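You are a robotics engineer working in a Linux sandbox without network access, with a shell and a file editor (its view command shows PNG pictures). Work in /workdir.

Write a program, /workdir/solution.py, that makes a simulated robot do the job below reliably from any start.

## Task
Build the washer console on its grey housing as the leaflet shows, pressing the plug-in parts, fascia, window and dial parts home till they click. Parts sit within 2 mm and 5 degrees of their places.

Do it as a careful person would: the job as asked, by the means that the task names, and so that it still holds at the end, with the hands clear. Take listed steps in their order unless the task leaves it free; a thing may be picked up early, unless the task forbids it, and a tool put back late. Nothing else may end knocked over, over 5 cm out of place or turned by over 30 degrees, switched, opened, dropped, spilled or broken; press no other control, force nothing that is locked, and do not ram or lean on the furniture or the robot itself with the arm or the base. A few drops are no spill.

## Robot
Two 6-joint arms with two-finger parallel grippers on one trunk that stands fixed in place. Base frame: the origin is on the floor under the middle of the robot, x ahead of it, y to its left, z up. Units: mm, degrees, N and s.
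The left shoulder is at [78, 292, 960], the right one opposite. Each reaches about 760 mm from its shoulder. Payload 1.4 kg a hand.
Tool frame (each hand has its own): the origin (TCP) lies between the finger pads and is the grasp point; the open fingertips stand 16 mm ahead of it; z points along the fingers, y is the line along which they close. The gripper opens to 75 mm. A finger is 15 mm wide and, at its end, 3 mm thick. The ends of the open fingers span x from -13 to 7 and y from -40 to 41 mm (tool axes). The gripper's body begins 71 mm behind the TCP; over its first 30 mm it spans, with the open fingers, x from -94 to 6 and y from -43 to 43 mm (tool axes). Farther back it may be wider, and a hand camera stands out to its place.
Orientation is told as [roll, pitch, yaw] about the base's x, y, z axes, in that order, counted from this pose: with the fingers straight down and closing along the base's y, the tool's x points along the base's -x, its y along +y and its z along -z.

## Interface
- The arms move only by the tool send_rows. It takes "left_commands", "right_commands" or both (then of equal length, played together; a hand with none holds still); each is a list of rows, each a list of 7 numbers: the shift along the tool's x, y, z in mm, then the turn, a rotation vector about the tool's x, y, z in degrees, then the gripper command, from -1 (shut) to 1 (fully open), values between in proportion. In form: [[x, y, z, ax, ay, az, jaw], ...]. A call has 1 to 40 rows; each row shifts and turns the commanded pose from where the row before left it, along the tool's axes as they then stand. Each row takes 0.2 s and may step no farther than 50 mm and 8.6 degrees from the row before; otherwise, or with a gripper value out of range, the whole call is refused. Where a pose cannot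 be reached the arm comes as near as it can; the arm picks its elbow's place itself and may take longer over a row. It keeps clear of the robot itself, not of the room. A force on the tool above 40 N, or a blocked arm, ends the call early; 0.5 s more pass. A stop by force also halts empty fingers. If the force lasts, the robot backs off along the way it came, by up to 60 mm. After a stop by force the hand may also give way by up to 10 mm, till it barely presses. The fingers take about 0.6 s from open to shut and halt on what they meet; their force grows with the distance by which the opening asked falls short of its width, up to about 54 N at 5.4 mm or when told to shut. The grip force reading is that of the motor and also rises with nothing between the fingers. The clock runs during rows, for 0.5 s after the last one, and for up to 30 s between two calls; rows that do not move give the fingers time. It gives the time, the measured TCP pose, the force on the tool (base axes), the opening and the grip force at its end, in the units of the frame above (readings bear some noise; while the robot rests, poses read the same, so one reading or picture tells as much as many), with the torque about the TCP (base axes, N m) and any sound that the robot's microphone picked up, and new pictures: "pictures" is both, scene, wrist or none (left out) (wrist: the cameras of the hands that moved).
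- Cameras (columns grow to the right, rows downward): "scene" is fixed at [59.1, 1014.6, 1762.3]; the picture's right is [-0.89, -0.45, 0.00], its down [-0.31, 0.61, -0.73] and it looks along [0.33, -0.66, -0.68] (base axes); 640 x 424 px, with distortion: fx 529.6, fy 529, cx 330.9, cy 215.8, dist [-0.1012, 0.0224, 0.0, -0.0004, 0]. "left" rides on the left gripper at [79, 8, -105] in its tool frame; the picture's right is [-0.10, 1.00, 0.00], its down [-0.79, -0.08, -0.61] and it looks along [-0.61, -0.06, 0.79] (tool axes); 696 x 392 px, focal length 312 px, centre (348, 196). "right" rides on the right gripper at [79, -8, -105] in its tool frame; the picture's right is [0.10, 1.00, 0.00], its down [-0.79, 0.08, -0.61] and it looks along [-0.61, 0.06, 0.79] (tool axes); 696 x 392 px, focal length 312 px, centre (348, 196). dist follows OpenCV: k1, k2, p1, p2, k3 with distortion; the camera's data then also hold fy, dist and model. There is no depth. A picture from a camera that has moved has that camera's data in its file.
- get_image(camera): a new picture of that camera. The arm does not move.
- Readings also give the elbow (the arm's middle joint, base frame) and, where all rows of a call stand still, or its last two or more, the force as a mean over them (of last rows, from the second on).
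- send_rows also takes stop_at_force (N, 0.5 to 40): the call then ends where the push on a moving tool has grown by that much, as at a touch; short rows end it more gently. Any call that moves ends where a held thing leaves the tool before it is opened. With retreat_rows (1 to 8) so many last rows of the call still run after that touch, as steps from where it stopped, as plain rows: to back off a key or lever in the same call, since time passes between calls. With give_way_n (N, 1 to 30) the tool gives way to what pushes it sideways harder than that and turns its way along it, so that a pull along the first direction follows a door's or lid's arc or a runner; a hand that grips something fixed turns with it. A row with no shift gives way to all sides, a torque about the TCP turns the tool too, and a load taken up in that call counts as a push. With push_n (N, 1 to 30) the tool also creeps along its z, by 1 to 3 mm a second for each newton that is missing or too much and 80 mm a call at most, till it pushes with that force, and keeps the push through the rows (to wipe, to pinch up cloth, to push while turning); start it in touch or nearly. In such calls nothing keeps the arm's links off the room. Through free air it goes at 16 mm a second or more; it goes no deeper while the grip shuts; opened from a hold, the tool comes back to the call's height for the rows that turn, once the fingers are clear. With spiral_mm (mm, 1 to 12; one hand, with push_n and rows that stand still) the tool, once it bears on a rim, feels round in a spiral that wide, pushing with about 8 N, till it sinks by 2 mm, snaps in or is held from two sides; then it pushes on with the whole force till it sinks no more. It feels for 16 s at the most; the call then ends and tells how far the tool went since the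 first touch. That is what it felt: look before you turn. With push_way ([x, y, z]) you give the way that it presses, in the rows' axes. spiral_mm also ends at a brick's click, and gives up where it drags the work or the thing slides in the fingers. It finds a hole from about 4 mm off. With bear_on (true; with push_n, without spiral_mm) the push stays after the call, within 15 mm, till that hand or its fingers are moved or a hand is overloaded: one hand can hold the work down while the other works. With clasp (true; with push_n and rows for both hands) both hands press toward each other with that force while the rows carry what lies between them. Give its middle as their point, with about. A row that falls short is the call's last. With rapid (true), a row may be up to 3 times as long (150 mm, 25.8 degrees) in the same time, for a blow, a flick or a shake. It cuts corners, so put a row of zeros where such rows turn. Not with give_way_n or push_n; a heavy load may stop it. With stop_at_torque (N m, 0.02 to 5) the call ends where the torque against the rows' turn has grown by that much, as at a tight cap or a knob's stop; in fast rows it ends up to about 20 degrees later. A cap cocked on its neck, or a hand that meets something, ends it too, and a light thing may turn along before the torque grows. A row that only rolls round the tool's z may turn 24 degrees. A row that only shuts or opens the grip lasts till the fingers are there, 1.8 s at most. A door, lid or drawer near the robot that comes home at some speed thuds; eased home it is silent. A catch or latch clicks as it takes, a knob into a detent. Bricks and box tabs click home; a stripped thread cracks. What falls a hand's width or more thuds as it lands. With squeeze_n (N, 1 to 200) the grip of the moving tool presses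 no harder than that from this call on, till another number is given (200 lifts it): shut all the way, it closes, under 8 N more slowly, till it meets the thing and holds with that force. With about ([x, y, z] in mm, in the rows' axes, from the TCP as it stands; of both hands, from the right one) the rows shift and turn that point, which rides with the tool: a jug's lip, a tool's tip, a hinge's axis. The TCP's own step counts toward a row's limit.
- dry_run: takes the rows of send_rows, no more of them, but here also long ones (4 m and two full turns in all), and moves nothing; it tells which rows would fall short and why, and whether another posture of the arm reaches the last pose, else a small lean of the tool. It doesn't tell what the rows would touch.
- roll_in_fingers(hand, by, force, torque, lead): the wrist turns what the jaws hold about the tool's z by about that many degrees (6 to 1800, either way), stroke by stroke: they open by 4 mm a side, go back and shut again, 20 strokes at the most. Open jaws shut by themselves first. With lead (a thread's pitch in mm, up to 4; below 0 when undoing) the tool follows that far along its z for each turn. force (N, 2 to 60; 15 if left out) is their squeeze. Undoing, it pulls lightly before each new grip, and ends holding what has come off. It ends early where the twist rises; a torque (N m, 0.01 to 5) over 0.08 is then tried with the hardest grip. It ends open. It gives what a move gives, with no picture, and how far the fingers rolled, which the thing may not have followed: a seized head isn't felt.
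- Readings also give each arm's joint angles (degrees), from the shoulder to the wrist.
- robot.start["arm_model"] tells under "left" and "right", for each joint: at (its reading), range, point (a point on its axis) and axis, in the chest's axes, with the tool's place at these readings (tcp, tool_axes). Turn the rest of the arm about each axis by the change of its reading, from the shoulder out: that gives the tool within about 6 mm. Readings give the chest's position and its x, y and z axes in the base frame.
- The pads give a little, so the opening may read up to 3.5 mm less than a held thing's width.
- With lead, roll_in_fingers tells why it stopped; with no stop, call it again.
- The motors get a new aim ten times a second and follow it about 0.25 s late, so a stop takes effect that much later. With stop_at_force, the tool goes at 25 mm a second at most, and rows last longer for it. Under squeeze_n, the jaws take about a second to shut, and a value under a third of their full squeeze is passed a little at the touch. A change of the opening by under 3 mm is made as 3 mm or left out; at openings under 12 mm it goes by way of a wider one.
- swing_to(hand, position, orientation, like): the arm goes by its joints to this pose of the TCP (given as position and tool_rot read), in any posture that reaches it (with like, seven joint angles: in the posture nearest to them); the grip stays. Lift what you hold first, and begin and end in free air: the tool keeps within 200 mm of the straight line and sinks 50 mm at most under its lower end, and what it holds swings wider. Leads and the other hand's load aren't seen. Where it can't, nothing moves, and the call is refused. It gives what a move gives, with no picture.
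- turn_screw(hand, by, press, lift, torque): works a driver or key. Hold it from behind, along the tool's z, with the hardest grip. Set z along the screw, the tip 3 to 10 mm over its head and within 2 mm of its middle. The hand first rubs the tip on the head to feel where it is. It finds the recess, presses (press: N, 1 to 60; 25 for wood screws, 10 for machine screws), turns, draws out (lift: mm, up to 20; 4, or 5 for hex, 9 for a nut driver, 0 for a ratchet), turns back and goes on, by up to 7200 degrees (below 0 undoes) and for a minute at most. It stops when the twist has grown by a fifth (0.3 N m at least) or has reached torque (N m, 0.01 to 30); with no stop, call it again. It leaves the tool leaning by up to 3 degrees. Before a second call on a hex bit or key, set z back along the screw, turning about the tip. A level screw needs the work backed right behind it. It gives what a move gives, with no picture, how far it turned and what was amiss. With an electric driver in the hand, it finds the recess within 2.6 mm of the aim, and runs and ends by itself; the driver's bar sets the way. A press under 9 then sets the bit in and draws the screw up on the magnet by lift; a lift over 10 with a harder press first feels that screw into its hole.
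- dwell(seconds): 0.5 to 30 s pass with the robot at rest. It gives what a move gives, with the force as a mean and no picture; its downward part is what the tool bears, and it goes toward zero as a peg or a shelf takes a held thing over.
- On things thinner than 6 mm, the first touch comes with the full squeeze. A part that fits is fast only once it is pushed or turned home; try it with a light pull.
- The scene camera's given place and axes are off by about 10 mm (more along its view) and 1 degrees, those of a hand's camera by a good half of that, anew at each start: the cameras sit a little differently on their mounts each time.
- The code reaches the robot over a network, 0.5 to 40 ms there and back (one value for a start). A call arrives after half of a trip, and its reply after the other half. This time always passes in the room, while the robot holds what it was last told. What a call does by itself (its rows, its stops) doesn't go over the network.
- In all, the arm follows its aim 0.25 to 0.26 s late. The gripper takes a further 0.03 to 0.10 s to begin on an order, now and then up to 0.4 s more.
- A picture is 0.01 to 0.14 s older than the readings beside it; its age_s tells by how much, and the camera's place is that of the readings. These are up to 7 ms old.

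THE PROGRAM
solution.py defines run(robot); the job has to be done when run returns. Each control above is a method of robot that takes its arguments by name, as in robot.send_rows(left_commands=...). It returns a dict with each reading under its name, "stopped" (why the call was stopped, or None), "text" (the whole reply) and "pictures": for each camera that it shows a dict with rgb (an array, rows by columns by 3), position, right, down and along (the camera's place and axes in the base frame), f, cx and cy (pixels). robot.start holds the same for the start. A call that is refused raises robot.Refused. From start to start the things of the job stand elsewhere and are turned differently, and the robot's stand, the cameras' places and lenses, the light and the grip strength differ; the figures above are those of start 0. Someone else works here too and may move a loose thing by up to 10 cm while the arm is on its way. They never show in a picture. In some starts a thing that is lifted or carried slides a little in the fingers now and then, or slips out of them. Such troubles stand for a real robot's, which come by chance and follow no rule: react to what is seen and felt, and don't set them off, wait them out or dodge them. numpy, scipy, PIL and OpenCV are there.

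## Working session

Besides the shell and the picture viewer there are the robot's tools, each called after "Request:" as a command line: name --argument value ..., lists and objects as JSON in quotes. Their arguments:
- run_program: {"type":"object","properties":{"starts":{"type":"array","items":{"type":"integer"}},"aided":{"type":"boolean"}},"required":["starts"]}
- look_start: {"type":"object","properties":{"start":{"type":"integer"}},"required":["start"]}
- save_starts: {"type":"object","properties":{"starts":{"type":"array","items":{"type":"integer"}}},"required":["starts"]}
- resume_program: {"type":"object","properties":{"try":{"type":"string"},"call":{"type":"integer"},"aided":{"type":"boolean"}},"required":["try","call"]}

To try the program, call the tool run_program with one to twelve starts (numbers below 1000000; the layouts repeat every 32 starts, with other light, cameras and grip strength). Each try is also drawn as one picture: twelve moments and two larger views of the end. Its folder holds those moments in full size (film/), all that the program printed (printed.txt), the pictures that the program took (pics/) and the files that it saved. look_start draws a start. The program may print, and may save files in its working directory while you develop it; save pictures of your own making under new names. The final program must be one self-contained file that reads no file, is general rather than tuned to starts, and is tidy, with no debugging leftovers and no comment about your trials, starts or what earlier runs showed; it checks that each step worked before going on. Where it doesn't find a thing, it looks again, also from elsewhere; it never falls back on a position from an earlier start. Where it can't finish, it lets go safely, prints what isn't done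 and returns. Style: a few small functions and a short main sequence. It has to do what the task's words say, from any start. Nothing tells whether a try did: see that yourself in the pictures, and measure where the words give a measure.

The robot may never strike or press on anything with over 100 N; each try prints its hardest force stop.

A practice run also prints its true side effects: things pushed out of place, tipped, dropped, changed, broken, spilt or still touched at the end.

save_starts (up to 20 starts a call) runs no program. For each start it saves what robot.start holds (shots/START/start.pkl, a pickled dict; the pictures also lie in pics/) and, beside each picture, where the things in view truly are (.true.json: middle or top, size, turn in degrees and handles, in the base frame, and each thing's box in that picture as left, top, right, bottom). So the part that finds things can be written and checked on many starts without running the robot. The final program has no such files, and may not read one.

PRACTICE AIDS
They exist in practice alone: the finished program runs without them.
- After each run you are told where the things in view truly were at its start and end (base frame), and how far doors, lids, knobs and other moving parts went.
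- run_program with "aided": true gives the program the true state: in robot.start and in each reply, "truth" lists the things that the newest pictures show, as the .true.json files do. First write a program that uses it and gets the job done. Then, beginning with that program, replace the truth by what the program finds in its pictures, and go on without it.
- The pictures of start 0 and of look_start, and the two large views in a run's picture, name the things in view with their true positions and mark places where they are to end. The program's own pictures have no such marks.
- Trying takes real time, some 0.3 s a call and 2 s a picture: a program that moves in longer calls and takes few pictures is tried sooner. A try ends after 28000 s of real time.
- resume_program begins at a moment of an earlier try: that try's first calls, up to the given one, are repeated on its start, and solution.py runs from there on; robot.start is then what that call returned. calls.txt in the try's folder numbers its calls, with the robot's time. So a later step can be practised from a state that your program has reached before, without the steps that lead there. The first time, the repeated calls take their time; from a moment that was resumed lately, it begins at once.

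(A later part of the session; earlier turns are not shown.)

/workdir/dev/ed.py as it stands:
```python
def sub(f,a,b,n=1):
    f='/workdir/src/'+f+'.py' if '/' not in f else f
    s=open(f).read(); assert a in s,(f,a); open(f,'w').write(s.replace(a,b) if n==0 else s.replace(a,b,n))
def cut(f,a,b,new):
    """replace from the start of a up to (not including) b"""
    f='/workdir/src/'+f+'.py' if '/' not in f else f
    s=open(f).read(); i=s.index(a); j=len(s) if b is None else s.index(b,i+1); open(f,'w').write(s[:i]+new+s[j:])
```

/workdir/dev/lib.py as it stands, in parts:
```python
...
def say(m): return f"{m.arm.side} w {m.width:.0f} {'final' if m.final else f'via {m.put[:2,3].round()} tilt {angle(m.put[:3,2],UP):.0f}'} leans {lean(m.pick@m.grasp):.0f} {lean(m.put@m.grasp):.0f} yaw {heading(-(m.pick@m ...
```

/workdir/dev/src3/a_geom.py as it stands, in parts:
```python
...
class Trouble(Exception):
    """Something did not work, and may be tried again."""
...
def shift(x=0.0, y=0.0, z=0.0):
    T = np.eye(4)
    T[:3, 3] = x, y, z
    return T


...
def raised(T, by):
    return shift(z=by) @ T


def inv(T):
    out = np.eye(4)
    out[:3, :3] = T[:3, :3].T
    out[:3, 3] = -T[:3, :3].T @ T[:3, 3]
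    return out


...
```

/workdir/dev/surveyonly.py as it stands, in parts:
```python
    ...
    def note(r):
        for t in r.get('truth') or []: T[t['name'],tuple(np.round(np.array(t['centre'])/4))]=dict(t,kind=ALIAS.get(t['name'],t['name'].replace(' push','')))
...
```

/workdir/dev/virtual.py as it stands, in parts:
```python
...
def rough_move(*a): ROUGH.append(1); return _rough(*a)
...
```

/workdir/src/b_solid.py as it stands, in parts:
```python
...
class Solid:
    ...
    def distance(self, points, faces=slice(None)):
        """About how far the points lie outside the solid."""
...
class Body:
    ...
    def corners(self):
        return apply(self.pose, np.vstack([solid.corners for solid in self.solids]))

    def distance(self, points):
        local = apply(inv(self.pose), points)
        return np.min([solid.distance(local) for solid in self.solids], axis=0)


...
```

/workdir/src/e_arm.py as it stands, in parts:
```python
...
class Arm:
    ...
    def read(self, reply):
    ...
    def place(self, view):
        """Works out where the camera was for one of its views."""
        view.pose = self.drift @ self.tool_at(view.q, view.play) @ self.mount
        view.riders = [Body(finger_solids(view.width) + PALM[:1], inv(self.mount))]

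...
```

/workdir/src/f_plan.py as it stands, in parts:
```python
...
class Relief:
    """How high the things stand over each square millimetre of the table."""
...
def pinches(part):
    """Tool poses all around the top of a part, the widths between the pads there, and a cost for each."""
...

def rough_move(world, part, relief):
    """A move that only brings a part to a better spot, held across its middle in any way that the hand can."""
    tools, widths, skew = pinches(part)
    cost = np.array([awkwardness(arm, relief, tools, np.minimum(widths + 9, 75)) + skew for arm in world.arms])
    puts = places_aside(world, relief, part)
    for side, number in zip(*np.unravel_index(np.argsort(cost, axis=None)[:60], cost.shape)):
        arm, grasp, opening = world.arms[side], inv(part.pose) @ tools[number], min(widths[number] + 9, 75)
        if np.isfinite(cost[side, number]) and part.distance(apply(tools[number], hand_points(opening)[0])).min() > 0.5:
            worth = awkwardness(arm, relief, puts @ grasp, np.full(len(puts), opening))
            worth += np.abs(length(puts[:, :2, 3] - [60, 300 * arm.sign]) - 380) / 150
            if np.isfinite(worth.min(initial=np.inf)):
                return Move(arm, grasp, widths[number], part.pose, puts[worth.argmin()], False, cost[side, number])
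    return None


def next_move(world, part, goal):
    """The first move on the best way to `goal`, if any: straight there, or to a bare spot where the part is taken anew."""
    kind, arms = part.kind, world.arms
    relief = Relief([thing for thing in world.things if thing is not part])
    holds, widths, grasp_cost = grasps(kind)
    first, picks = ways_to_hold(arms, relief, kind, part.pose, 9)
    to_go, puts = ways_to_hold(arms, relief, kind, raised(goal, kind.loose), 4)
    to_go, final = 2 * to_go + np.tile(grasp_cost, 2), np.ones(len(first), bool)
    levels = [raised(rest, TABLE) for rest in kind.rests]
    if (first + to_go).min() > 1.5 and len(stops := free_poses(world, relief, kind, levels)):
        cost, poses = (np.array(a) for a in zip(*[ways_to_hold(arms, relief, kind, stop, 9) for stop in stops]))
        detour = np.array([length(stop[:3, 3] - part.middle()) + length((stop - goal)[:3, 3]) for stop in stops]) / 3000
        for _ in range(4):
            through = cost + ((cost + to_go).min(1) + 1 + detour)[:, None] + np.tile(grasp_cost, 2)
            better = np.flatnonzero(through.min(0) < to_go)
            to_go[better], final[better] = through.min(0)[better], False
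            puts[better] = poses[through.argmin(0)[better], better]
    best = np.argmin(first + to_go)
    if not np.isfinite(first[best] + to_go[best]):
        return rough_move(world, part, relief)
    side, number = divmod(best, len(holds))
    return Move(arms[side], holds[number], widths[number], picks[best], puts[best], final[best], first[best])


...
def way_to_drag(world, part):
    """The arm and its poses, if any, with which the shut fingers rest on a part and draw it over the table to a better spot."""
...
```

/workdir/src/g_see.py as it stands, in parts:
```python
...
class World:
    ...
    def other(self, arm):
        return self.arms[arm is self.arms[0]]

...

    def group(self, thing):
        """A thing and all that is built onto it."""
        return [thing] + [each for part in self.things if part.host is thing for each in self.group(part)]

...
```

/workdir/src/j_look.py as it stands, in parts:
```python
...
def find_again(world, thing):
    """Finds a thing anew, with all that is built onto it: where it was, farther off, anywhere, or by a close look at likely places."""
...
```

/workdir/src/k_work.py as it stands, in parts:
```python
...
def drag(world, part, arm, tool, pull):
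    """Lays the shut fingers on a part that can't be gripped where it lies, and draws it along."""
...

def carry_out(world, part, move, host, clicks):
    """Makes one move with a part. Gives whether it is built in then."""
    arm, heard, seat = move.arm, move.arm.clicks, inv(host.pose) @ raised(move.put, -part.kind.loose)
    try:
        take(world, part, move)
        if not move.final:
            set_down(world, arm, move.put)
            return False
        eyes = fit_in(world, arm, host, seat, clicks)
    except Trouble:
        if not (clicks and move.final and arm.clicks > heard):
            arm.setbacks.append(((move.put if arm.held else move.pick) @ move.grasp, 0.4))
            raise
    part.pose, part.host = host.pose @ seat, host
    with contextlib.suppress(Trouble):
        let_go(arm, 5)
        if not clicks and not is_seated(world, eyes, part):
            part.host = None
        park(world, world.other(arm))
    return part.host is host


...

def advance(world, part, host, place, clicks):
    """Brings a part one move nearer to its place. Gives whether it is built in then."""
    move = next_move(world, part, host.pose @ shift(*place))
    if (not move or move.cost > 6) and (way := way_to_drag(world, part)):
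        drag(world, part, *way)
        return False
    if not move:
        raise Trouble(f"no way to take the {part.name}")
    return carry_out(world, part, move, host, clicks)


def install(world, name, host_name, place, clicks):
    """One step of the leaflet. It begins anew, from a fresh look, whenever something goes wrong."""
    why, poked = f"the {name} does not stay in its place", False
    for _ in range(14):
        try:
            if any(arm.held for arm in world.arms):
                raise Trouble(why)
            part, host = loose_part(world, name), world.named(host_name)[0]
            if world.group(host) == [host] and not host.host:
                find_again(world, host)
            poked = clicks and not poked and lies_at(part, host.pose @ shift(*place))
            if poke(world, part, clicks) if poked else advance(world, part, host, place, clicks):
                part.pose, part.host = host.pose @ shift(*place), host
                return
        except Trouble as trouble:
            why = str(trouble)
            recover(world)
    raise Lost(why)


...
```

```bash
cd /workdir; cat src/i_find*; ls runs/051_start4 runs/051_start4/film; cat runs/051_start4/log.txt | grep -v "clear way" | tail -40 | cut -c1-220
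```

```text
# ---------------------------------------------------------------- finding things

FOUND = 0.24  # the least score of a thing that is truly there


class Scan:
    """A view made ready for searching: how far each pixel sees, and how odd it looks for what is known to be there."""

    def __init__(self, view, known):
        self.view, self.eye, self.known = view, view.pose[:3, 3], []
        pixels = np.stack(np.meshgrid(*map(np.arange, view.size)), -1)
        self.rays = view.rays(pixels.reshape(-1, 2)).reshape(*pixels.shape[:2], 3).astype(np.float32)
        self.depth = cast([], self.eye, self.rays.reshape(-1, 3))[0].reshape(self.rays.shape[:2]).astype(np.float32)
        self.odd = unlike(view.hues, BLUE_TOP).astype(np.float32)
        hidden = cast([*view.carried(), ROBOT], self.eye, self.rays[2::4, 2::4].reshape(-1, 3))[2] >= 0
        self.depth[widened(cv2.resize(hidden.reshape(self.depth[2::4, 2::4].shape).astype(np.uint8), view.size), 8) > 0] = 0
        for thing in known:
            self.add(thing)

    def add(self, thing):
        """Takes a thing as known. Nothing is looked for on things that aren't modelled closely."""
        self.known.append(thing)
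        at = self.view.project(thing.corners())
        low, high = (np.clip(end, 0, self.view.size).astype(int) for end in (at.min(0) - 8, at.max(0) + 10))
        part = slice(low[1], high[1]), slice(low[0], high[0])
        rays, depth, odd = self.rays[part], self.depth[part], self.odd[part]
        if odd.size and in_sight(self.view, thing, 2000):
            far, colour, which = (a.reshape(*odd.shape, -1) for a in cast([thing], self.eye, rays.reshape(-1, 3)))
            on = ((which[..., 0] == 0) & (far[..., 0] < depth)).astype(np.uint8)
            if thing.kind.rough:
                depth[widened(on, 7) > 0] = 0
            else:
                depth[on > 0] = far[on > 0, 0]
                odd[on > 0] = ndimage.minimum_filter(unlike(self.view.hues[part], colour, thing.kind.vague), 3)[on > 0] * 0.8
                odd[widened(on, 2) > on] *= 0.4

    def gain(self, points, colour=None, vague=1):
        """How odd the points look, less how unlike a colour; and which of them the view shows."""
        at, to = self.view.project(points), points - self.eye
        shown = self.view.shows(at, 0) & (to @ self.view.pose[:3, 2] > 30) & (length(to) < sample(self.depth, at) + 4)
        return (sample(self.odd, at) - (0 if colour is None else unlike(sample(self.view.hues, at), colour, vague))) * shown, shown

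    def worth(self, point):
        """How much the view counts for a place."""
        to = point - self.eye
        return np.abs(to[..., 2]) / length(to) * np.minimum(300 / length(to), 1) ** 2

    def match(self, thing, shifts):
        """For each shift of a thing: the gain over its outline, in square mm, and the area shown."""
        at, far = self.view.project(thing.corners()), length(thing.middle() - self.eye)
        stride = max(np.sqrt(np.prod(np.ptp(at, axis=0)) / 300), 0.8)
        grid = np.mgrid[tuple(slice(low, high, stride) for low, high in zip(at.min(0), at.max(0)))].reshape(2, -1).T
        rays = self.view.rays(grid)
        depth, colour, which = cast([thing] + (self.known if thing.solids[0].clear else []), self.eye, rays)
        if not (which == 0).any():
            return np.zeros((2, len(shifts)))
        area = (stride * far / self.view.focal[0]) ** 2 * (rays @ self.view.pose[:3, 2]) ** 3
        on = which == 0
        return np.array(self.gain(self.eye + rays[on] * depth[on, None] + shifts[:, None], colour[on], thing.kind.vague)) @ area[on]


def fused(scans, points, *colour):
    """The mean gain at the points over all scans that show them, and how well they are shown."""
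    total, weight = np.zeros((2,) + points.shape[:-1], np.float32)
    for scan in scans:
        gain, shown = scan.gain(points, *colour)
        total += gain * scan.worth(points)
        weight += shown * scan.worth(points)
    return total / (weight + 0.05), weight


def candidates(scans, kind, points, usable, count, by_colour):
    """Where on a grid of 2 mm the pictures show the colour and the size of a kind: places and headings."""
    total, (long, wide) = np.zeros(usable.shape, np.float32), np.ptp(Body(kind.solids, np.eye(4)).corners()[:, :2], axis=0)
    colour = kind.colour * (1 if kind.large else SIDE_LIGHT ** 0.5) if by_colour else None
    total[usable] = fused(scans, points[usable], colour, kind.vague)[0]
    total = total if kind.large else total.clip(0)
    span = np.arange(-int(kind.radius / 2) - 5, int(kind.radius / 2) + 6) * 2
    offsets, yaws, fits = np.dstack(np.meshgrid(span, span, indexing="ij")), np.arange(0, 180, 3 if kind.large else 20 if long > wide + 15 else 180), []
    for yaw in yaws:
        outside = (np.abs(offsets @ turn(2, yaw)[:2, :2]) - np.array([long, wide]) / 2).max(-1)
        inside, around = outside < 0, np.abs(outside - 5) < 5
        weight = 0.7 if kind.large else 0.3 if by_colour else inside.sum() / around.sum()
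        fits.append(cv2.filter2D(total, -1, inside - weight * around, borderType=cv2.BORDER_CONSTANT))
    best = np.max(fits, axis=0)
    peaks = np.argwhere((best == ndimage.maximum_filter(best, 9)) & (best > 0.15 * best.max()) & (best > 1))
    peaks = sorted(map(tuple, peaks), key=lambda peak: -best[peak])[:2 if kind.large else count]
    return [(peak, yaws[np.argmax([fitted[peak] for fitted in fits])]) for peak in peaks]


def merit(scans, thing, shifts):
    """For each shift of a thing, its mean gain and its mean area in the scans."""
    weight = np.array([scan.worth(thing.middle()) for scan in scans])
    return np.tensordot(weight / weight.sum(), [scan.match(thing, shifts) for scan in scans], 1)


def explained(scans, thing):
    """How well a thing's outline and colours explain what is odd in the scans, from 0 to 1."""
    gain, area = merit(scans, thing, np.zeros((1, 3)))[:, 0]
    return max(gain / (area + 20), 0) ** 0.5


def turn_by_pin(scans, housing):
    """Turns the bare housing half round if its pin shows at the other end."""
    pin = np.array([(PIN[0] + x, PIN[1] + y, z) for x in range(-4, 5, 2) for y in range(-4, 5, 2) for z in (8, 11, 14)])
    poses = housing.pose, housing.pose @ turn(2, 180)
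    here, there = (fused(scans, apply(pose, pin), np.multiply(KEY_COLOURS["red"], 0.7))[0].clip(0).mean() for pose in poses)
    housing.pose = poses[bool(there > here + 0.01)]


def refined(scans, thing, known, doubt=None, expected=0):
    """Fits a thing to the edges in the scans. Gives its score, from 0 to 1. Where it is expected, its colours count less."""
    if thing.kind is KINDS["housing"]:
        turn_by_pin(scans, thing)
    edges = refit([scan.view for scan in scans], thing, lying_doubt(thing) if doubt is None else doubt, shift(*thing.middle()), known)
    return max(explained(scans, thing), expected) * (0.5 if thing.kind.rough else edges)


def best_pose(scans, sought, place, heading_seen, known, thorough):
    """The best fit of a kind of thing near a place: its score and the thing."""
    kind, tried = sought.kind, []
    around = place + UP * min(kind.height, 12) + np.array([(x, y, 0) for x in (-0.6, 0, 0.6) for y in (-0.6, 0, 0.6)]) * kind.radius
    seen = [scan.gain(around[None], kind.colour)[1].mean() * scan.worth(place) for scan in scans]
    scans = [scans[i] for i in np.argsort(seen)[::-1][:4] if seen[i] > 0.2 * max(seen)]
    shifts = np.array([(x, y, 0) for x in range(-3, 4) for y in range(-3, 4)]) * np.clip(kind.radius / 8, 1.7, 3)
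    for rest in kind.rests if scans else ():
        yaws = np.arange(0, 360 / (kind.turns if abs(rest[2, 2]) > 0.98 else 1), 180 if kind.large else 10 if kind.radius > 25 else 20)
        things = [Thing(sought.name, shift(*place) @ turn(2, heading_seen + yaw) @ rest, kind) for yaw in yaws]
        gains = np.array([merit(scans, thing, shifts)[0] for thing in things])
        if np.abs(farthest := shifts[gains.max(0).argmax()]).max() == shifts.max() and gains.max() > 0:
            things = [Thing(thing.name, shift(*1.5 * farthest) @ thing.pose, kind) for thing in things]
            gains = np.array([merit(scans, thing, shifts)[0] for thing in things])
        for number in np.argsort(-gains.max(1))[:3]:
            things[number].pose = shift(*shifts[gains[number].argmax()]) @ things[number].pose
            tried.append((gains[number].max(), 1 if rest is kind.rests[0] else 0.85, things[number]))
    fits = [(likely * refined(scans, thing, known), thing)
            for gain, likely, thing in tried if gain > max(0, 0.7 * max(each[0] for each in tried))]
    for score, thing in sorted(fits, key=lambda pair: -pair[0])[:2 * (thorough and not kind.large)]:
        if score > 0.05 and may_lean(score, thing, known):
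            fits.append(leaning(scans, thing, known))
    return max(fits, key=lambda pair: pair[0], default=(0, None))


def may_lean(score, thing, known):
    return score < 0.45 and min(other.distance(thing.corners()).min() for other in known) < 6


def leaning(scans, thing, known, expected=0):
    """The best fit of a small thing that may lean on another: its score and the thing."""
    relief, tried = Relief(known), []
    shifts = np.array([(x, y, 0) for x in range(-2, 3) for y in range(-2, 3)]) * 2
    for way, tilt in itertools.product(range(0, 360, 45), (15, 35)):
        pose = shift(*thing.middle()) @ turn(2, way) @ turn(1, tilt) @ turn(2, -way) @ shift(*-thing.middle()) @ thing.pose
        guess = Thing(thing.name, resting(relief, Thing(thing.name, pose)))
        gains = merit(scans, guess, shifts)[0]
        guess.pose = shift(*shifts[gains.argmax()]) @ guess.pose
        tried.append((gains.max(), guess))
    fits = [(0.85 * refined(scans, guess, known, np.array([2, 2, 2, 8, 8, 8]), expected), guess)
            for _, guess in sorted(tried, key=lambda pair: -pair[0])[:4]]
    return max(fits, key=lambda pair: pair[0])


def fits_in(world, scans, sought, area, by_colour, thorough):
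    """Scores and things: where in an area some like-sized things may be, the likeliest first."""
    known, large = scans[0].known, sought[0].kind.large
    grid = np.dstack(np.meshgrid(*[np.arange(a, b, 2.0) for a, b in zip(*area)], indexing="ij"))
    under = Relief([thing for thing in known if not (large or thing.kind.rough)])
    floor = np.dstack([grid, ndimage.median_filter(under.top[cell_of(grid)], 5)])
    usable = world.table[cell_of(grid)] & (large or fused(scans, floor + 5 * UP)[0] > 0.2)
    counts = collections.Counter(thing.name for thing in sought)
    fits = [best_pose(scans, thing, floor[cell] + lift * UP, yaw, known, thorough)
            for thing in {thing.name: thing for thing in sought}.values() for lift in thing.kind.lifts
            for cell, yaw in candidates(scans, thing.kind, floor + (lift + thing.kind.level) * UP, usable, counts[thing.name] + 3, by_colour)]
    return sorted(fits, key=lambda pair: -pair[0])


def search_once(world, scans, names, area, by_colour=True, thorough=False):
    """Adds to the world those of some like-sized things that it finds in an area. Gives the names left."""
    found, left = [], list(names)
    for score, thing in fits_in(world, scans, [Thing(name, np.eye(4)) for name in names], area, by_colour, thorough):
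        if score > FOUND and thing.name in left and not any(overlap(thing, other) for other in found):
            found.append(thing)
            left.remove(thing.name)
    world.things += found
    for scan, thing in itertools.product(scans, found):
        scan.add(thing)
    return left


def search(world, scans, names, area):
    """Looks for the large things one by one, then for the small ones as long as any turn up. Gives the names left."""
    large = sorted((name for name in names if KINDS[name].large), key=lambda name: -KINDS[name].bulk)
    missing = [name for name in large if search_once(world, scans, [name], area)]
    small, before = [name for name in names if name not in large], []
    while small and small != before:
        before = small
        for by_colour, thorough in ((True, False), (True, True), (False, True)):
            if small == before:
                small = search_once(world, scans, small, area, by_colour, thorough)
    return missing + small


def overlap(a, b):
    return min(a.distance(b.middle()[None])[0], b.distance(a.middle()[None])[0]) < 2


def map_table(world, scans):
    """Notes where the table top is, and where it is bare."""
    grid = np.dstack([*np.meshgrid(*[np.arange(0, n, 4) + c for n, c in zip(CELLS, CORNER)], indexing="ij"), np.full(CELLS // 4, TABLE)])
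    odd, weight = fused(scans, grid)
    bare = cv2.morphologyEx(((odd < 0.4) & (weight > 0.05)).astype(np.uint8), cv2.MORPH_OPEN, np.ones((5, 5)))
    _, labels, sizes, _ = cv2.connectedComponentsWithStats(bare)
    wide = np.argwhere(np.isin(labels, 1 + np.flatnonzero(sizes[1:, 4] > 0.1 * sizes[1:, 4].max())))
    table = cv2.fillConvexPoly(np.zeros_like(bare), cv2.boxPoints(cv2.minAreaRect(wide[:, ::-1].astype(np.int32))).astype(np.int32), 1)
    world.table, world.bare = (np.kron(cells, np.ones((4, 4))) > 0 for cells in (cv2.erode(table, np.ones((5, 5))), bare & table))


def adjust(world, views):
    """Fits the joints' flaws and the things to all the views at once."""
    things = [thing for thing in world.things if not thing.kind.rough]
    for reaches in ((6, 5, 4), (4, 3, 3), (3, 2, 2)):
        frees = [Flaws(arm, views) for arm in world.arms] + [Free([thing], lying_doubt(thing) * [8, 8, 1, 1, 1, 8], shift(*thing.middle())) for thing in things]
        frees += [Free([view], np.array([0.4, 0.4, 0.4, 0.1, 0.1, 0.1]), view.pose) for view in views]
        fit([outline for view in views for outline in outlines_in(view, things)], frees, reaches)
        for view in views:
            view.arm.place(view)
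runs/051_start4:
calls.txt
cp_62.pkl
film
film.png
log.txt
my
pics
printed.txt
solution.py

runs/051_start4/film:
00_0s.png
01_12s.png
02_31s.png
03_41s.png
04_60s.png
05_70s.png
06_88s.png
07_98s.png
08_138s.png
09_156s.png
10_193s.png
11_209s.png
  62 SURVEY unknown [] fascia [ 604. -101.  756.] yaw -90 tilt 0 housing [ 524. -102.  748.] yaw -90 tilt 0 board [436. -82. 763.] yaw -94 tilt 0
  62 CHECKPOINT survey cpu 92 real 179 mem 623
  65       obs r drift [-1.   0.  -0.9 -0.  -0.1  0. ]
  68       obs r drift [-1.6  1.4 -0.3 -0.3  0.1  0.1]
  71       obs r drift [-0.9 -0.  -0.5 -0.  -0.1  0. ]
  71   found knob [ 764. -471.  749.] yaw -4 tilt 1 moved 0.1 0 best 0.58
  71 DRAG knob right [-68.   16.5   0. ] lean 60 roll -0.75 [11.5 -1.9 14. ]
  75       obs r drift [-1.1 -1.5 -1.1  0.   0.  -0.1]
  75     there edges 0.45 share 0.93 moved [ 0.1 -0.3 -0. ]
  77       obs r drift [-1.1 -1.4 -1.4  0.1  0.1 -0.1]
  77     there edges 0.40 share 0.90 moved [ 0.5  0.  -0. ]
  78       press 1 [ 2.2 -0.   3.5] [0.3 0.1 0.6]
  78       press 2.5 [ 2.2 -0.   3.5] [0.3 0.1 0.6]
  78       press 2.5 [11.9 -2.4  3.5] [0.3 0.1 0.6]
  78       press 2.5 [21.6 -4.8  3.5] [0.3 0.1 0.6]
  78       press 2.5 [31.3 -7.1  3.5] [0.3 0.1 0.6]
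  78       press 2.5 [41.  -9.5  3.5] [0.3 0.1 0.6]
  78       press 2.5 [ 50.8 -11.8   3.5] [0.3 0.1 0.6]
  78       press 2.5 [ 60.5 -14.2   3.5] [0.3 0.1 0.6]
  78       press 2.5 [ 70.2 -16.6   3.5] [0.3 0.1 0.6]
  78       press 1 [ 70.2 -16.6   3.5] [0.3 0.1 0.6]
  78       press 0 [ 70.2 -16.6   3.5] [0.3 0.1 0.6]
  83       obs r drift [-0.6  0.5  0.1  0.1 -0.1 -0.1]
  86       obs r drift [-0.2  0.8 -0.6 -0.2 -0.2  0.1]
  89       obs r drift [-0.7 -1.4  1.5  0.3 -0.1 -0.2]
  89   found knob [ 738. -461.  757.] yaw -86 tilt 90 moved 42.4 89 best 0.31
```

```bash
cd /workdir; cat dev/zoomthing.py; cat dev/trace.py; ls runs/051_start4/my | tail -30
```

```text
# zoomthing.py RUN NAME cols half scale calls... : raw crops around a thing with the model's edges
import sys; exec(open('/workdir/dev/lib.py').read())
run,name,cols,half,S=sys.argv[1],sys.argv[2],int(sys.argv[3]),int(sys.argv[4]),float(sys.argv[5]); ims=[];labs=[]
for c in sys.argv[6:]:
    n=int(c.rstrip('rlx')); w=load_cp(run,n); v=w.arms[0].view if 'l' in c else w.arms[1].view if 'r' in c else w.view
    t=min(w.named(name),key=lambda t:length(t.middle()-v.pose[:3,3]-v.pose[:3,2]*130))
    far=length(t.middle()-v.pose[:3,3]); h=int(half*312/far); s=2*half*S/(2*h)
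    x,y=v.project(t.middle()).astype(int); raw=cv2.imread(f"{rundir(run)}/my/{n-(1 if ('l' in c and w.arms[1].__dict__.get('view') is w.view and w.arms[0].__dict__.get('view')) or ('r' in c and w.arms[0].__dict__.get('view') is w.view and w.arms[1].__dict__.get('view')) else 0):04d}r.jpg")
    M=np.array([[s,0,(h-x)*s],[0,s,(h-y)*s]]); im=cv2.warpAffine((255*(raw/255)**.7).astype(np.uint8),M,(int(2*h*s),)*2,flags=cv2.INTER_CUBIC)
    if 'x' not in c:
        o=Outline(v,t,[b for b in w.things if b is not t]); o.measure(2); m=o.misses()[0]
        for p,wt,e in zip(o.pixels()[0],o.weight,m): cv2.circle(im,tuple((M@np.r_[p,1]*8).astype(int)),9,(0,255,0) if wt>.2 and abs(e)<.8 else (0,0,255),-1,cv2.LINE_AA,3)
    ims.append(im); labs.append(c)
mont(ims,'/workdir/v/a.png',cols,1,labs)


# ======================= dev only: logging, overlays, checkpoints
import os,pickle,time,resource
T0=time.time()
np.set_printoptions(precision=1,suppress=True,linewidth=200)
CALLS=[0]; SHOT=[0]
LOG=open('log.txt','w'); NOTES=[]
def P(*a): print(f'{CALLS[0]:4d}',*[f'{x:.2f}' if isinstance(x,(float,np.floating)) else x for x in a],flush=True,file=LOG)
class Spy:
    def __init__(s,robot): s.r=robot; s.start=robot.start; s.Refused=robot.Refused; s.truth=None
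    def __getattr__(s,k):
        f=getattr(s.r,k)
        def g(**kw):
            CALLS[0]+=1; r=f(**kw)
            if k=='get_image': s.truth=r.get('truth')
            if k!='dry_run' and (r.get('heard') or r.get('stopped')): P('   #',r.get('heard') or '',r.get('stopped') or '')
            if k!='dry_run' and 'out of reach' in r.get('text',''): P('   #',[l for l in r['text'].split('\n') if 'out of reach' in l])
            if k=='dry_run' and 'short' in r['text']: WHY.append(r['text'][r['text'].find('('):][:75])
            return r
        return g
def draw(view,outs,s=2,g=0.7):
    im=cv2.resize((255*(view.rgb.clip(0,255)/255)**g).astype(np.uint8)[:,:,::-1].copy(),None,fx=s,fy=s,interpolation=cv2.INTER_CUBIC)
    for o in outs:
        if not len(o.local): continue
        o.measure(2); m=o.misses()[0]; at=o.pixels()[0]
        for (x,y),w,e in zip((at+.5)*s-.5,o.weight,m):
            cv2.circle(im,(int(round(x*8)),int(round(y*8))),8,(0,255,0) if w>.2 and abs(e)<.8 else (0,0,255),-1,cv2.LINE_AA,3)
    return im
def wrap_fn(name,after=None,before=None,cls=None):
    f=getattr(cls,name) if cls else globals()[name]
    def g(*a,**k):
        b=before(*a,**k) if before else None
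        r=f(*a,**k)
        if after: after(r,b,*a,**k)
        return r
    setattr(cls,name,g) if cls else globals().__setitem__(name,g)
def _obs(outs,b,world,arms):
    os.makedirs('my',exist_ok=True)
    for i,a in enumerate(arms): cv2.imwrite(f'my/{CALLS[0]-len(arms)+1+i:04d}.jpg',draw(a.view,[o for o in outs if o.view is a.view]),[1,80])
    for i,a in enumerate(arms): cv2.imwrite(f'my/{CALLS[0]-len(arms)+1+i:04d}r.jpg',a.view.raw['rgb'][:,:,::-1],[1,95])
    pickle.dump(dict(state(world),views=[(a.side,{k:v for k,v in a.view.raw.items() if k in('f','cx','cy')},a.view.pose,a.view.width) for a in arms]),open(f'my/{CALLS[0]:04d}.pkl','wb'))
    P('      obs',*[f'{x.side[0]} drift {untwist(inv(x.tool_at(x.q,x.play))@x.tool())}'+(f' sup {support(outs,x.held):.2f}' if x.held else '') for x in arms])
wrap_fn('observe',_obs)
wrap_fn('__init__',lambda r,b,v,pic,*a:setattr(v,'raw',pic),cls=View)
def state(world):
    return dict(n=CALLS[0],things=[(t.name,t.pose,world.things.index(t.host) if t.host else None) for t in world.things],
      arms=[{k:(world.things.index(v) if k=='held' and v else v) for k,v in a.__dict__.items() if k not in('robot','reply','view')} for a in world.arms])
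def checkpoint(world,tag):
    st=dict(state(world),bare=np.packbits(world.bare),table=np.packbits(world.table))
    pickle.dump(st,open(f'cp_{st["n"]}.pkl','wb')); P('CHECKPOINT',tag,f'cpu {time.process_time():.0f} real {time.time()-T0:.0f} mem {resource.getrusage(0).ru_maxrss//1024}')
def restore(robot,path):
    st=pickle.load(open(path,'rb')); CALLS[0]=st['n']; w=World.__new__(World)
    w.things=[Thing(n,p) for n,p,h in st['things']]; w.bare,w.table=(np.unpackbits(st[k])[:CELLS.prod()].reshape(CELLS).astype(bool) for k in('bare','table'))
    for t,(n,p,h) in zip(w.things,st['things']): t.host=None if h is None else w.things[h]
    w.arms=[]
    for d in st['arms']:
        a=Arm.__new__(Arm); a.__dict__.update(d); a.robot=robot; a.gripped=d.get('gripped',0); a.held=None if d['held'] is None else w.things[d['held']]; w.arms.append(a)
    return w
def where(t): return f'{t.name} {t.middle().round()} yaw {heading(t.pose[:3,0]):.0f} tilt {angle(t.pose[:3,2],UP):.0f}'
def _tr(self,*a): Exception.__init__(self,*a); NOTES.append(f'{CALLS[0]} {a[0]}') if 'clear way' not in a[0] else 0; P('TROUBLE',*a,*(WHY if 'clear way' in a[0] or 'reach' in a[0] else []))
Trouble.__init__=_tr
wrap_fn('survey',lambda r,b,w:(P('SURVEY unknown',unknown(w),*[where(t) for t in w.things if t.name in('housing','board','fascia')]),checkpoint(w,'survey')))
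wrap_fn('install',lambda r,b,w,name,*a:checkpoint(w,'DONE '+name))
wrap_fn('sweep',lambda r,b,w:P('SWEEP',len(r)))
LAST={}
wrap_fn('refined',lambda r,b,s,t,*a,**k:LAST.__setitem__(t.pose.tobytes(),r))
def _fa(r,b,w,t):
    P('  found',where(t),f'moved {length(t.middle()-apply(b,t.kind.middle)):.1f} {angle(b[:3,2],t.pose[:3,2]):.0f} best {max(LAST.values()):.2f}')
wrap_fn('find_again',_fa,lambda w,t:(LAST.clear(),t.pose.copy())[1])
wrap_fn('drag',lambda r,b,w,p,a,t,pull:NOTES.append(f'drag {p.name}'),lambda w,p,a,t,pull:P('DRAG',p.name,a.side,pull,f'lean {lean(t):.0f} roll {t[2,1]:.2f}',apply(t,(0,0,16))-p.middle()))
wrap_fn('next_move',lambda m,b,w,part,goal:P('MOVE none') if not m else P('MOVE',part.name,m.arm.side,f'w {m.width:.0f} cost {m.cost:.1f}','final' if m.final else f'via {m.put[:2,3].round()} tilt {angle(m.put[:3,2],UP):.0f}',f'leans {lean(m.pick@m.grasp):.0f} {lean(m.put@m.grasp):.0f}'))
wrap_fn('take',lambda r,b,w,part,m:P('  taken w',m.arm.width,'in hand',untwist(m.arm.in_hand@m.grasp)))
wrap_fn('explained',lambda r,b,*a:LAST.__setitem__('e',0) or globals().__setitem__('EXPL',r))
wrap_fn('support',lambda r,b,o,t:globals().__setitem__('SUP',r))
_check_there=check_there
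def check_there(w,a,t):
    b=t.middle(); globals().update(SUP=-1.,EXPL=-1.)
    try: _check_there(w,a,t)
    finally: P('    there edges',SUP,'share',EXPL,'moved',t.middle()-b)
wrap_fn('check_load',lambda r,b,w,e:P('    load',untwist(e[0].in_hand@inv(b)),'sup',support(r,e[0].held),'base',support(r,topmost(w,w.named('housing')[0])),'w',e[0].width),lambda w,e:e[0].in_hand.copy())
wrap_fn('call_watcher',lambda r,b,w,a,pl:P('    watcher',(r[1].tool()@r[1].mount)[:3,3]-pl[:3,3] if len(r)>1 else None))
wrap_fn('line_up',lambda r,b,w,e,pl,x:P('    lined',untwist(inv(pl())@e[0].held.pose)))
_misfit=misfit
def misfit(part,place):
    import sys
    r=_misfit(part,place); c=sys._getframe(1).f_code.co_name
    if c!='check_load' and r[0]<12: P('    misfit',c,r,untwist(inv(place)@part.pose))
    return r
wrap_fn('best_guess',lambda r,b,w,arms,t,g,*a:P('    guess',r,untwist(inv(g[0])@t.pose)))
wrap_fn('pressing',before=lambda a,pose,pt,f:P(f'      press {f}',(a.tool()-pose)[:3,3],a.force),cls=Arm)
wrap_fn('press',lambda r,b,a,*x:P('    PRESS',r),cls=Arm)
wrap_fn('poke',lambda r,b,w,p,pt:(P('  POKED',r),NOTES.append(f'poke {p.name} {r}')))
wrap_fn('glide',lambda r,b,a,p:P('      glide',a.side[0],(a.told-a.aim)[:3,3],a.force) if length((a.told-a.aim)[:3,3])>12 or length(a.force)>7 else 0,cls=Arm)
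wrap_fn('grip',lambda r,b,a,w,**k:P('    shut',a.width) if not w else 0,cls=Arm)
wrap_fn('recover',lambda r,b,w:P('  recovered'))
wrap_fn('put_aside',before=lambda w,a:P('  put aside',a.held.name))
WHY=[]
wrap_fn('route',lambda r,b,a,rel,st:WHY.append('route' if r else 'none'))
wrap_fn('clear_route',before=lambda w,a,p:(WHY.clear(),WHY.extend([a.tool()[:3,3].round(),p[:3,3].round(),w.other(a).tool()[:3,3].round()])))
_run=run
RESUME=None
def run(robot):
    spy=Spy(robot)
    try: _run(spy) if not RESUME else _resume(spy)
    finally: print(f'cpu {time.process_time():.0f} real {time.time()-T0:.0f} mem {resource.getrusage(0).ru_maxrss//1024};','; '.join(NOTES)[-700:])
def _resume(spy):
    w=restore(spy,RESUME)
    for step in STEPS[sum(t.host is not None for t in w.things):][:UPTO]: install(w,*step)
    for a in w.arms: park(w,a)
0065.jpg
0065.pkl
0065r.jpg
0068.jpg
0068.pkl
0068r.jpg
0071.jpg
0071.pkl
0071r.jpg
0075.jpg
0075.pkl
0075r.jpg
0077.jpg
0077.pkl
0077r.jpg
0083.jpg
0083.pkl
0083r.jpg
0086.jpg
0086.pkl
0086r.jpg
0089.jpg
0089.pkl
0089r.jpg
```

```bash
cd /workdir; export OMP_NUM_THREADS=1; python3 dev/zoomthing.py 051_start4 knob 4 50 3.2 71x 75x 77x 83x 86x 89x 86 89
```

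```text
(no output)
```

View /workdir/v/a.png

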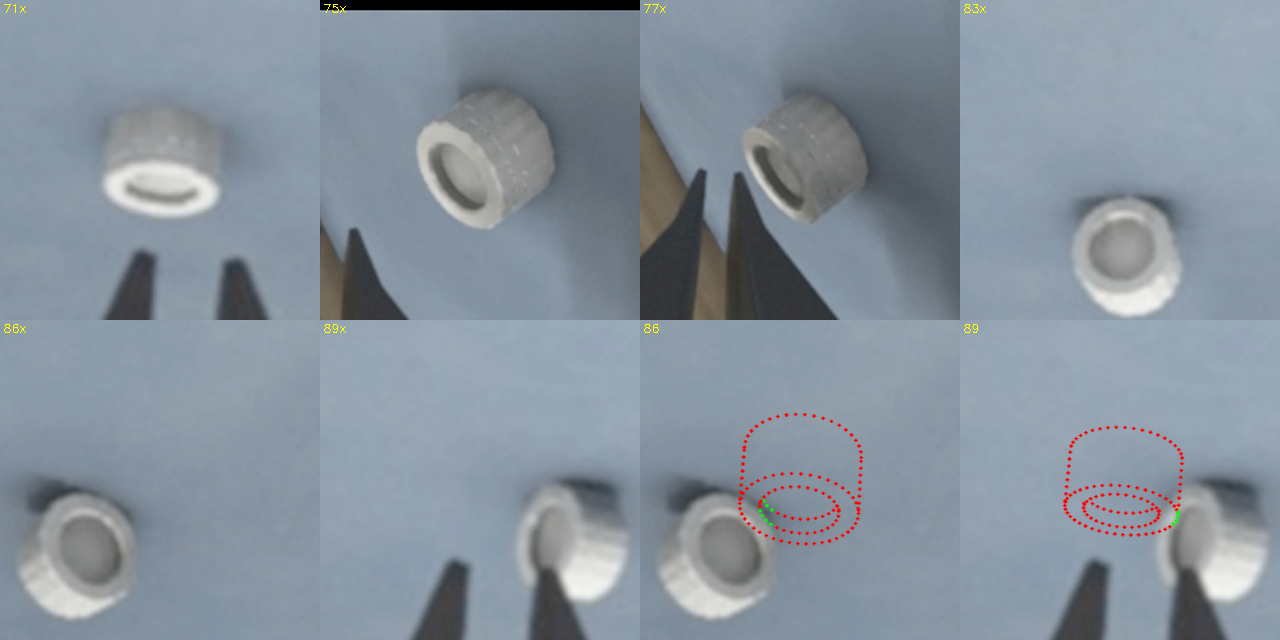

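```bash
cd /workdir; cat dev/virtual.py; cat dev/lib.py; cat dev/ed.py; cat dev/pr.sh
```

```text
# virtual.py LAYOUT... : plans all steps with ideal execution
exec(open('/workdir/dev/lib.py').read())
def world_of(n):
    for d in sorted(glob.glob('/workdir/runs/*_start*'),reverse=True):
        if int(d.split('start')[1])%32==n and glob.glob(d+'/cp_*.pkl') and any('CHECKPOINT survey' in open(f).read() for f in glob.glob(d+'/*.txt')):
            w=load_cp(d.split('/')[-1],0); break
    else:
        w,V,T=load_state(n,'th'); map_table(w,[Scan(v,[]) for v in V]); taken_soon = Relief([t for t in w.things if t.kind.grips and t.name != "board"]).top
        w.bare |= w.table & (widened(np.uint8(taken_soon > TABLE), 14) > 0)
    for a in w.arms: a.setbacks=[]; a.drift=np.eye(4); a.jaw=NARROW
    return w
def put(arm,pose):
    arm.told=arm.aim=arm.as_told(pose); arm.q=joints(arm.sign,arm.told)
    if arm.held: arm.held.pose=pose@arm.in_hand
Arm.can_follow=lambda s,p:True
Arm.glide=lambda s,p:put(s,p[-1])
_rough=rough_move
def rough_move(*a): ROUGH.append(1); return _rough(*a)
def simulate(n,verbose=False):
    w=world_of(n); out=[]; total=0
    for a in w.arms: put(a,ready_pose(a,50*a.sign,280,920))
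    for name,hn,place,clicks in STEPS:
        host=w.named(hn)[0]; goal=host.pose@shift(*place); part=min([t for t in w.named(name) if not t.host],key=lambda t:t.middle()[0]); note=[]; t0=time.time(); bad=False; start=where(part)
        for k in range(7):
            ROUGH.clear()
            try:
                if not any(len(viewpoints(w,a,part.middle(),(150,200),(60,110,160,220,300,380))[0]) for a in w.arms): note.append('NOVIEW'); bad=True
                m=next_move(w,part,goal)
                if (not m or m.cost>6) and (way:=way_to_drag(w,part)):
                    a,tool,pull=way; note.append(f'DRAG {pull} lean {lean(tool):.0f} roll {tool[2,1]:.2f} leeway {leeway(a,tool[None])} {apply(tool,(0,0,16))-part.middle()}'); bad=True; a.width=6; travel(w,a,raised(tool,30)); part.pose=shift(*pull)@part.pose; put(a,shift(*pull)@raised(tool,35)); continue
                if not m: raise Trouble('no way')
                a=m.arm; total+=1; note.append(('ROUGH ' if ROUGH else '')+say(m)+f' cost {m.cost:.1f}'); part.pose=m.pick; a.width=m.width+9
                bad|=bool(ROUGH) or k>1
                try:
                    travel(w,a,raised(m.pick@m.grasp,40)); check_reach(w,a,m.pick@m.grasp); check_reach(w,a,m.put@m.grasp)
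                    a.held,a.in_hand,a.width=part,inv(m.grasp),m.width; put(a,raised(m.pick@m.grasp,35))
                    if m.final:
                        high=headroom(Relief([t for t in w.things if t is not part]),part.kind,m.put); carry(w,a,raised(m.put,high))
                        if len(call_watcher(w,a,m.put))<2: note.append('NOWATCH'); bad=True
                    else: carry(w,a,raised(m.put,25))
                except Trouble as e:
                    note.append(f'!{e}'); bad=True; a.setbacks.append(((m.put if a.held else m.pick)@m.grasp,.4)); a.held=None; part.pose=m.pick; put(a,ready_pose(a,50*a.sign,280,920)); continue
                a.held=None; put(a,raised(m.put@m.grasp,32)); part.pose=m.put
                try: park(w,w.other(a))
                except Trouble as e: note.append(f'!park {e}'); bad=True
                if m.final: break
            except Trouble as e: note.append(f'FAIL {e}'); bad=True; break
        else: note.append('FAIL loop')
        part.pose,part.host=goal,host
        if clicks:
            try: way_to_poke(w,part,clicks)
            except Trouble: note.append('NOPOKE'); bad|=bool(part.kind.loose)
        if bad or verbose: out.append(f'  {start}: '+' | '.join(note))
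    print(f'{n} moves {total}',*out,sep='\n',flush=True)
ROUGH=[]
if __name__=='__main__':
    for n in sys.argv[1:]: simulate(int(n.rstrip('v')),'v' in n)
import glob,pickle,sys,os,time
for f in sorted(glob.glob('/workdir/src/[a-z]_*.py')): exec(compile(open(f).read(),f,'exec'))
sys.path.insert(0,'/workdir'); from mont import mont
np.set_printoptions(precision=2,suppress=True,linewidth=170)
def things1():
    N=['board','housing','fascia','key frame','red key','blue key','grey key','grey key','grey key','green key','light ring','buzzer','relay','relay','capacitor','display','rotor','knob','bezel','cap','window','plug tray','dial tray']
    T=[Thing(n,p) for n,p in zip(N,pickle.load(open('/workdir/dev/ob1.pkl','rb'))+pickle.load(open('/workdir/dev/ob2.pkl','rb')))]
    T[15].pose=shift(502,404,740)@turn(2,-46)@KINDS['display'].rests[0]
    T[16].pose=raised(T[16].pose,740-T[16].corners()[:,2].min())
    return T+[Thing('leaflet',shift(690,30,740)@turn(2,-90)),Thing('bin',shift(740,470,740)@turn(2,-90))]
def draw(view,outs,s=2,g=0.7):
    im=cv2.resize((255*(view.rgb.clip(0,255)/255)**g).astype(np.uint8)[:,:,::-1].copy(),None,fx=s,fy=s,interpolation=cv2.INTER_CUBIC)
    for o in outs:
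        if not len(o.local): continue
        o.measure(2); m=o.misses()[0]; at=o.pixels()[0]
        for (x,y),w,e in zip((at+.5)*s-.5,o.weight,m):
            cv2.circle(im,(int(round(x*8)),int(round(y*8))),8,(0,255,0) if w>.2 and abs(e)<.8 else (0,0,255),-1,cv2.LINE_AA,3)
    return im
class Fake:
    def __init__(s,n): s.start=pickle.load(open(f'/workdir/shots/{n}/start.pkl','rb'))
ALIAS={'console housing':'housing','circuit board':'board','console fascia':'fascia','film capacitor':'capacitor','time display':'display','selector rotor':'rotor','display window':'window','dial bezel':'bezel','programme grip':'knob','centre cap':'cap','trim holder':'dial tray','parts holder':'plug tray'}
def truths(st,L):
    out={}
    for l in [st]+L:
        for t in l.get('truth') or []: out[t['name'],tuple(t['centre'])]=dict(t,kind=ALIAS.get(t['name'],t['name'].replace(' push','')))
    return list(out.values())
LOGS={int(f.split('start')[1].split('/')[0]):f for f in sorted(glob.glob('/workdir/runs/03[12]*/log.pkl'))}
def load_survey(n):
    st,L=pickle.load(open(LOGS[n],'rb')); w=World(type('R',(),dict(start=st))); V=[]; first={}
    for l in [dict(side=a.side,pic=st['pictures'][a.side],q=a.q,play=0,width=a.width) for a in w.arms]+L:
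        v=View(l['pic']); v.arm=w.arms[l['side']=='right']; v.q,v.play,v.width=l['q'],l['play'],l['width']; v.arm.place(v); V.append(v)
    return w,V,truths(st,L)
def ortho(V,z=745,s=1.,box=(150,-620,900,620)):
    x0,y0,x1,y1=box; P=np.stack(np.meshgrid(np.arange(y1,y0,-1/s),np.arange(x1,x0,-1/s))[::-1]+(0,) if 0 else [*np.meshgrid(np.arange(y1,y0,-1/s),np.arange(x1,x0,-1/s))[::-1]],-1); P=np.dstack([P,np.full(P.shape[:2],z)])
    acc=np.zeros(P.shape); W=np.zeros(P.shape[:2])+1e-9
    for v in V:
        px=np.stack(np.meshgrid(np.arange(0,696,4),np.arange(0,392,4)),-1); hid=cast(v.carried(),v.pose[:3,3],v.rays(px.reshape(-1,2)))[2].reshape(px.shape[:2])>=0
        hid=cv2.dilate(hid.astype(np.float32),np.ones((7,7))); p=v.project(P); d=P-v.pose[:3,3]
        w=v.shows(p)*(d@v.pose[:3,2]>30)*(1-sample(hid,p/4))*(np.abs(d[...,2])/length(d)**2*300)**4; acc+=w[...,None]*sample(v.rgb,p); W+=w
    return np.ascontiguousarray((acc/W[...,None]).clip(0,255).astype(np.uint8)[:,:,::-1])
VERBOSE=0
def check(w,T):
    out=[];E=[]
    for t in T:
        c=[x for x in w.things if x.name==t['kind']]
        if not c: out.append(f"MISSING {t['kind']}"); continue
        x=min(c,key=lambda x:length(x.middle()-t['centre'])); e=x.middle()-t['centre']; E.append(e)
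    E=np.array(E); med=np.median(E,0)
    for t in T:
        c=[x for x in w.things if x.name==t['kind']]
        if not c: continue
        x=min(c,key=lambda x:length(x.middle()-t['centre'])); e=x.middle()-t['centre']; tilt=angle(x.pose[:3,2],UP)
        dy=wrap(heading(x.pose[:3,0])-t['yaw']); dy=0 if x.kind.turns>2 else wrap(dy*x.kind.turns)/x.kind.turns
        if length(e-med)>3.5 or abs(tilt-t['tilt'])>6 or (abs(dy)>5 and abs(x.pose[2,0])<.5): out.append(f"{t['kind']} {e} tilt {tilt:.0f}/{t['tilt']} yaw {dy:.0f}")
    print('  median',med,'sd',np.median(np.abs(E-med),0)*1.48,*out,sep=' | ')
def load_state(n,tag):
    w,V,T=load_survey(n); th,fl=pickle.load(open(f'/workdir/dev/{tag}{n}.pkl','rb')); w.things=[Thing(*x) for x in th]
    for a,f in zip(w.arms,fl): a.flaws,a.mount=f
    for v in V: v.arm.place(v)
    return w,V,T
def save_state(w,n,tag): pickle.dump(([(x.name,x.pose) for x in w.things],[(a.flaws,a.mount) for a in w.arms]),open(f'/workdir/dev/{tag}{n}.pkl','wb'))
def errs(w,T):
    return ' '.join(f"{t['kind']} {(x.middle()-t['centre']).round(1)} {wrap(2*(heading(x.pose[:3,0])-t['yaw']))/2:.1f}" for t in T for x in w.named(t['kind']) if x.kind.radius>60)
def against(w,n):
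    G=[Thing(*x) for x in pickle.load(open(f'/workdir/dev/gt{n}.pkl','rb'))[0]]; out=[]
    for g in G:
        c=w.named(g.name)
        if not c: out.append('MISSING '+g.name); continue
        x=min(c,key=lambda x:length(x.middle()-g.middle())); e=x.middle()-g.middle(); a=angle(x.pose[:3,2],g.pose[:3,2]); b=angle(x.pose[:3,0],g.pose[:3,0]); b=0 if g.kind.turns>2 else min(b,180-b) if g.kind.turns==2 else b
        if length(e)>3+30*g.kind.rough or a>8 or b>8: out.append(f'{g.name} {e} {a:.0f} {b:.0f}')
    print('  ',*out,'| low:',[(x.name,round(float(x.score),2)) for x in w.things if x.score<.38],sep=' ; ')
def rundir(r): return sorted(glob.glob(f'/workdir/runs/{r}*'))[-1]
def load_cp(r,n):
    """world at checkpoint n, or at the observation n (with its views)"""
    d=rundir(r); cps=sorted(int(f.split('cp_')[1][:-4]) for f in glob.glob(d+'/cp_*.pkl')); st=pickle.load(open(f'{d}/cp_{max([c for c in cps if c<=n] or cps[:1])}.pkl','rb'))
    if os.path.exists(f'{d}/my/{n:04d}.pkl'): st.update(pickle.load(open(f'{d}/my/{n:04d}.pkl','rb')))
    w=World.__new__(World); w.things=[Thing(n_,p) for n_,p,h in st['things']]; w.bare,w.table=(np.unpackbits(st[k])[:CELLS.prod()].reshape(CELLS).astype(bool) for k in('bare','table'))
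    for t,(n_,p,h) in zip(w.things,st['things']): t.host=None if h is None else w.things[h]
    w.arms=[]
    for x in st['arms']:
        a=Arm.__new__(Arm); a.__dict__.update(x); a.held=None if x['held'] is None else w.things[x['held']]; w.arms.append(a)
    for i,(side,pic,pose,width) in enumerate(st.get('views',[])):
        a=w.arms[side=='right']; a.view=v=View(dict(pic,rgb=cv2.imread(f"{d}/my/{n-len(st['views'])+1+i:04d}r.jpg")[:,:,::-1]),pose); v.arm=a; v.riders=[Body(finger_solids(width)+PALM[:1],inv(a.mount))]; w.view=v
    return w
def where(t): return f'{t.name} {t.middle().round()} yaw {heading(t.pose[:3,0]):.0f} tilt {angle(t.pose[:3,2],UP):.0f}'
def say(m): return f"{m.arm.side} w {m.width:.0f} {'final' if m.final else f'via {m.put[:2,3].round()} tilt {angle(m.put[:3,2],UP):.0f}'} leans {lean(m.pick@m.grasp):.0f} {lean(m.put@m.grasp):.0f} yaw {heading(-(m.pick@m.grasp)[:3,0]):.0f}"
def sub(f,a,b,n=1):
    f='/workdir/src/'+f+'.py' if '/' not in f else f
    s=open(f).read(); assert a in s,(f,a); open(f,'w').write(s.replace(a,b) if n==0 else s.replace(a,b,n))
def cut(f,a,b,new):
    """replace from the start of a up to (not including) b"""
    f='/workdir/src/'+f+'.py' if '/' not in f else f
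    s=open(f).read(); i=s.index(a); j=len(s) if b is None else s.index(b,i+1); open(f,'w').write(s[:i]+new+s[j:])
#!/bin/bash
# pr.sh RUN [exclude regex]
d=$(ls -d /workdir/runs/$1* | tail -1); grep -v -E "${2:-  obs|  press }" $(ls $d/log.txt $d/printed.txt 2>/dev/null | head -1) | uniq -c | sed -E 's/^ +1 //; s/ +/ /g; s/\[ /[/g; s/\.([] ])/\1/g' | cut -c1-200
```

```bash
cd /workdir; export OMP_NUM_THREADS=1; cat > /tmp/e.py <<'EOF'
exec(open('/workdir/dev/ed.py').read())
sub('f_plan','''def rough_move(world, part, relief):
    """A move that only brings a part to a better spot, held across its middle in any way that the hand can."""
    tools, widths, skew = pinches(part)
''','''def rough_move(world, part):
    """A move, if any, that only brings a part to a better spot, held across its middle in any way that the hand can."""
    relief, (tools, widths, skew) = world.relief(part), pinches(part)
''')
sub('f_plan','return rough_move(world, part, relief)','return rough_move(world, part)')
import re
for f in ('f_plan','k_work','j_look'):
    p=f'/workdir/src/{f}.py'; s=open(p).read()
    s=re.sub(r'Relief\(\[thing for thing in world\.things if thing is not ([\w.()]+)\]\)',r'world.relief(\1)',s)
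    open(p,'w').write(s)
sub('g_see','''    def group(self, thing):''','''    def relief(self, without):
        return Relief([thing for thing in self.things if thing is not without])

    def group(self, thing):''')
cut('k_work','def advance(','def install(','''def clear_beside(world, part):
    """Moves aside the loose part that lies nearest to one that the hands can't get at."""
    gaps = {other: other.distance(part.corners()).min() for other in world.things
            if other.kind.grips and not other.host and other is not part}
    nearest = min(gaps, key=gaps.get, default=None)
    if gaps.get(nearest, np.inf) > 80:
        raise Trouble(f"no way to take the {part.name}")
    find_again(world, nearest)
    if not (move := rough_move(world, nearest)):
        raise Trouble(f"the {nearest.name} is in the way of the {part.name}")
    carry_out(world, nearest, move)


def advance(world, part, host, place, clicks):
    """Brings a part one move nearer to its place. Gives whether it is built in then."""
    move = next_move(world, part, host.pose @ shift(*place))
    if (not move or move.cost > 6) and (way := way_to_drag(world, part)):
        drag(world, part, *way)
    elif not move:
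        clear_beside(world, part)
    else:
        return carry_out(world, part, move, host, clicks)
    return False


''')
sub('k_work','''def carry_out(world, part, move, host, clicks):''','''def carry_out(world, part, move, host=None, clicks=None):''')
sub('k_work','''    arm, heard, seat = move.arm, move.arm.clicks, inv(host.pose) @ raised(move.put, -part.kind.loose)
''','''    arm, heard = move.arm, move.arm.clicks
    seat = inv(host.pose) @ raised(move.put, -part.kind.loose) if move.final else None
''')
sub('/workdir/dev/virtual.py',"                if not m: raise Trouble('no way')\n","""                if not m:
                    gaps = {o: o.distance(part.corners()).min() for o in w.things if o.kind.grips and not o.host and o is not part}; near=min(gaps,key=gaps.get); m=rough_move(w,near); note.append(f'CLEAR {near.name} {gaps[near]:.0f} {say(m) if m else None}'); bad=True
                    if not m: raise Trouble('no way')
                    near.pose=m.put; continue
""")
EOF
python3 /tmp/e.py; grep -n "Relief(\[" src/*; time python3 dev/virtual.py 5
```

```text
src/f_plan.py:233:    tools[:, 2, 3] -= Relief([part]).room(tools, hand_points(6)[0], 0)
src/g_see.py:23:        return Relief([thing for thing in self.things if thing is not without])
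src/i_find.py:169:    under = Relief([thing for thing in known if not (large or thing.kind.rough)])
src/j_look.py:34:    taken_soon = Relief([thing for thing in world.things if thing.kind.grips and thing.name != "board"]).top
5 moves 28
  key frame [705. 284. 746.] yaw 117 tilt 0: ROUGH left w 34 via [404. 486.] tilt 0 leans 45 45 yaw -33 cost 1.1 | left w 22 final leans 20 20 yaw -63 cost 0.1
  capacitor [742.  -0. 745.] yaw -140 tilt 90: CLEAR fascia 22 left w 67 via [500. 474.] tilt 0 leans 53 53 yaw -95 | DRAG [-64.07 -28.19   0.  ] lean 60 roll 0.87 leeway [4.77] [ 6.66  1.84 10.41] | ROUGH right w 19 via [ 413. -153.] tilt 90 leans 45 45 yaw 40 cost 0.9 | right w 18 via [ 404. -140.] tilt 90 leans 0 0 yaw -20 cost 0.0 | right w 18 final leans 35 55 yaw -90 cost 0.7
  light ring [ 800. -350.  751.] yaw -37 tilt 0: DRAG [-69.84   4.76   0.  ] lean 65 roll 0.88 leeway [10.51] [14.05 -1.9  17.45] | right w 41 final leans 45 45 yaw 8 cost 0.5
real	1m50.785s
user	1m41.169s
sys	0m0.883s
```

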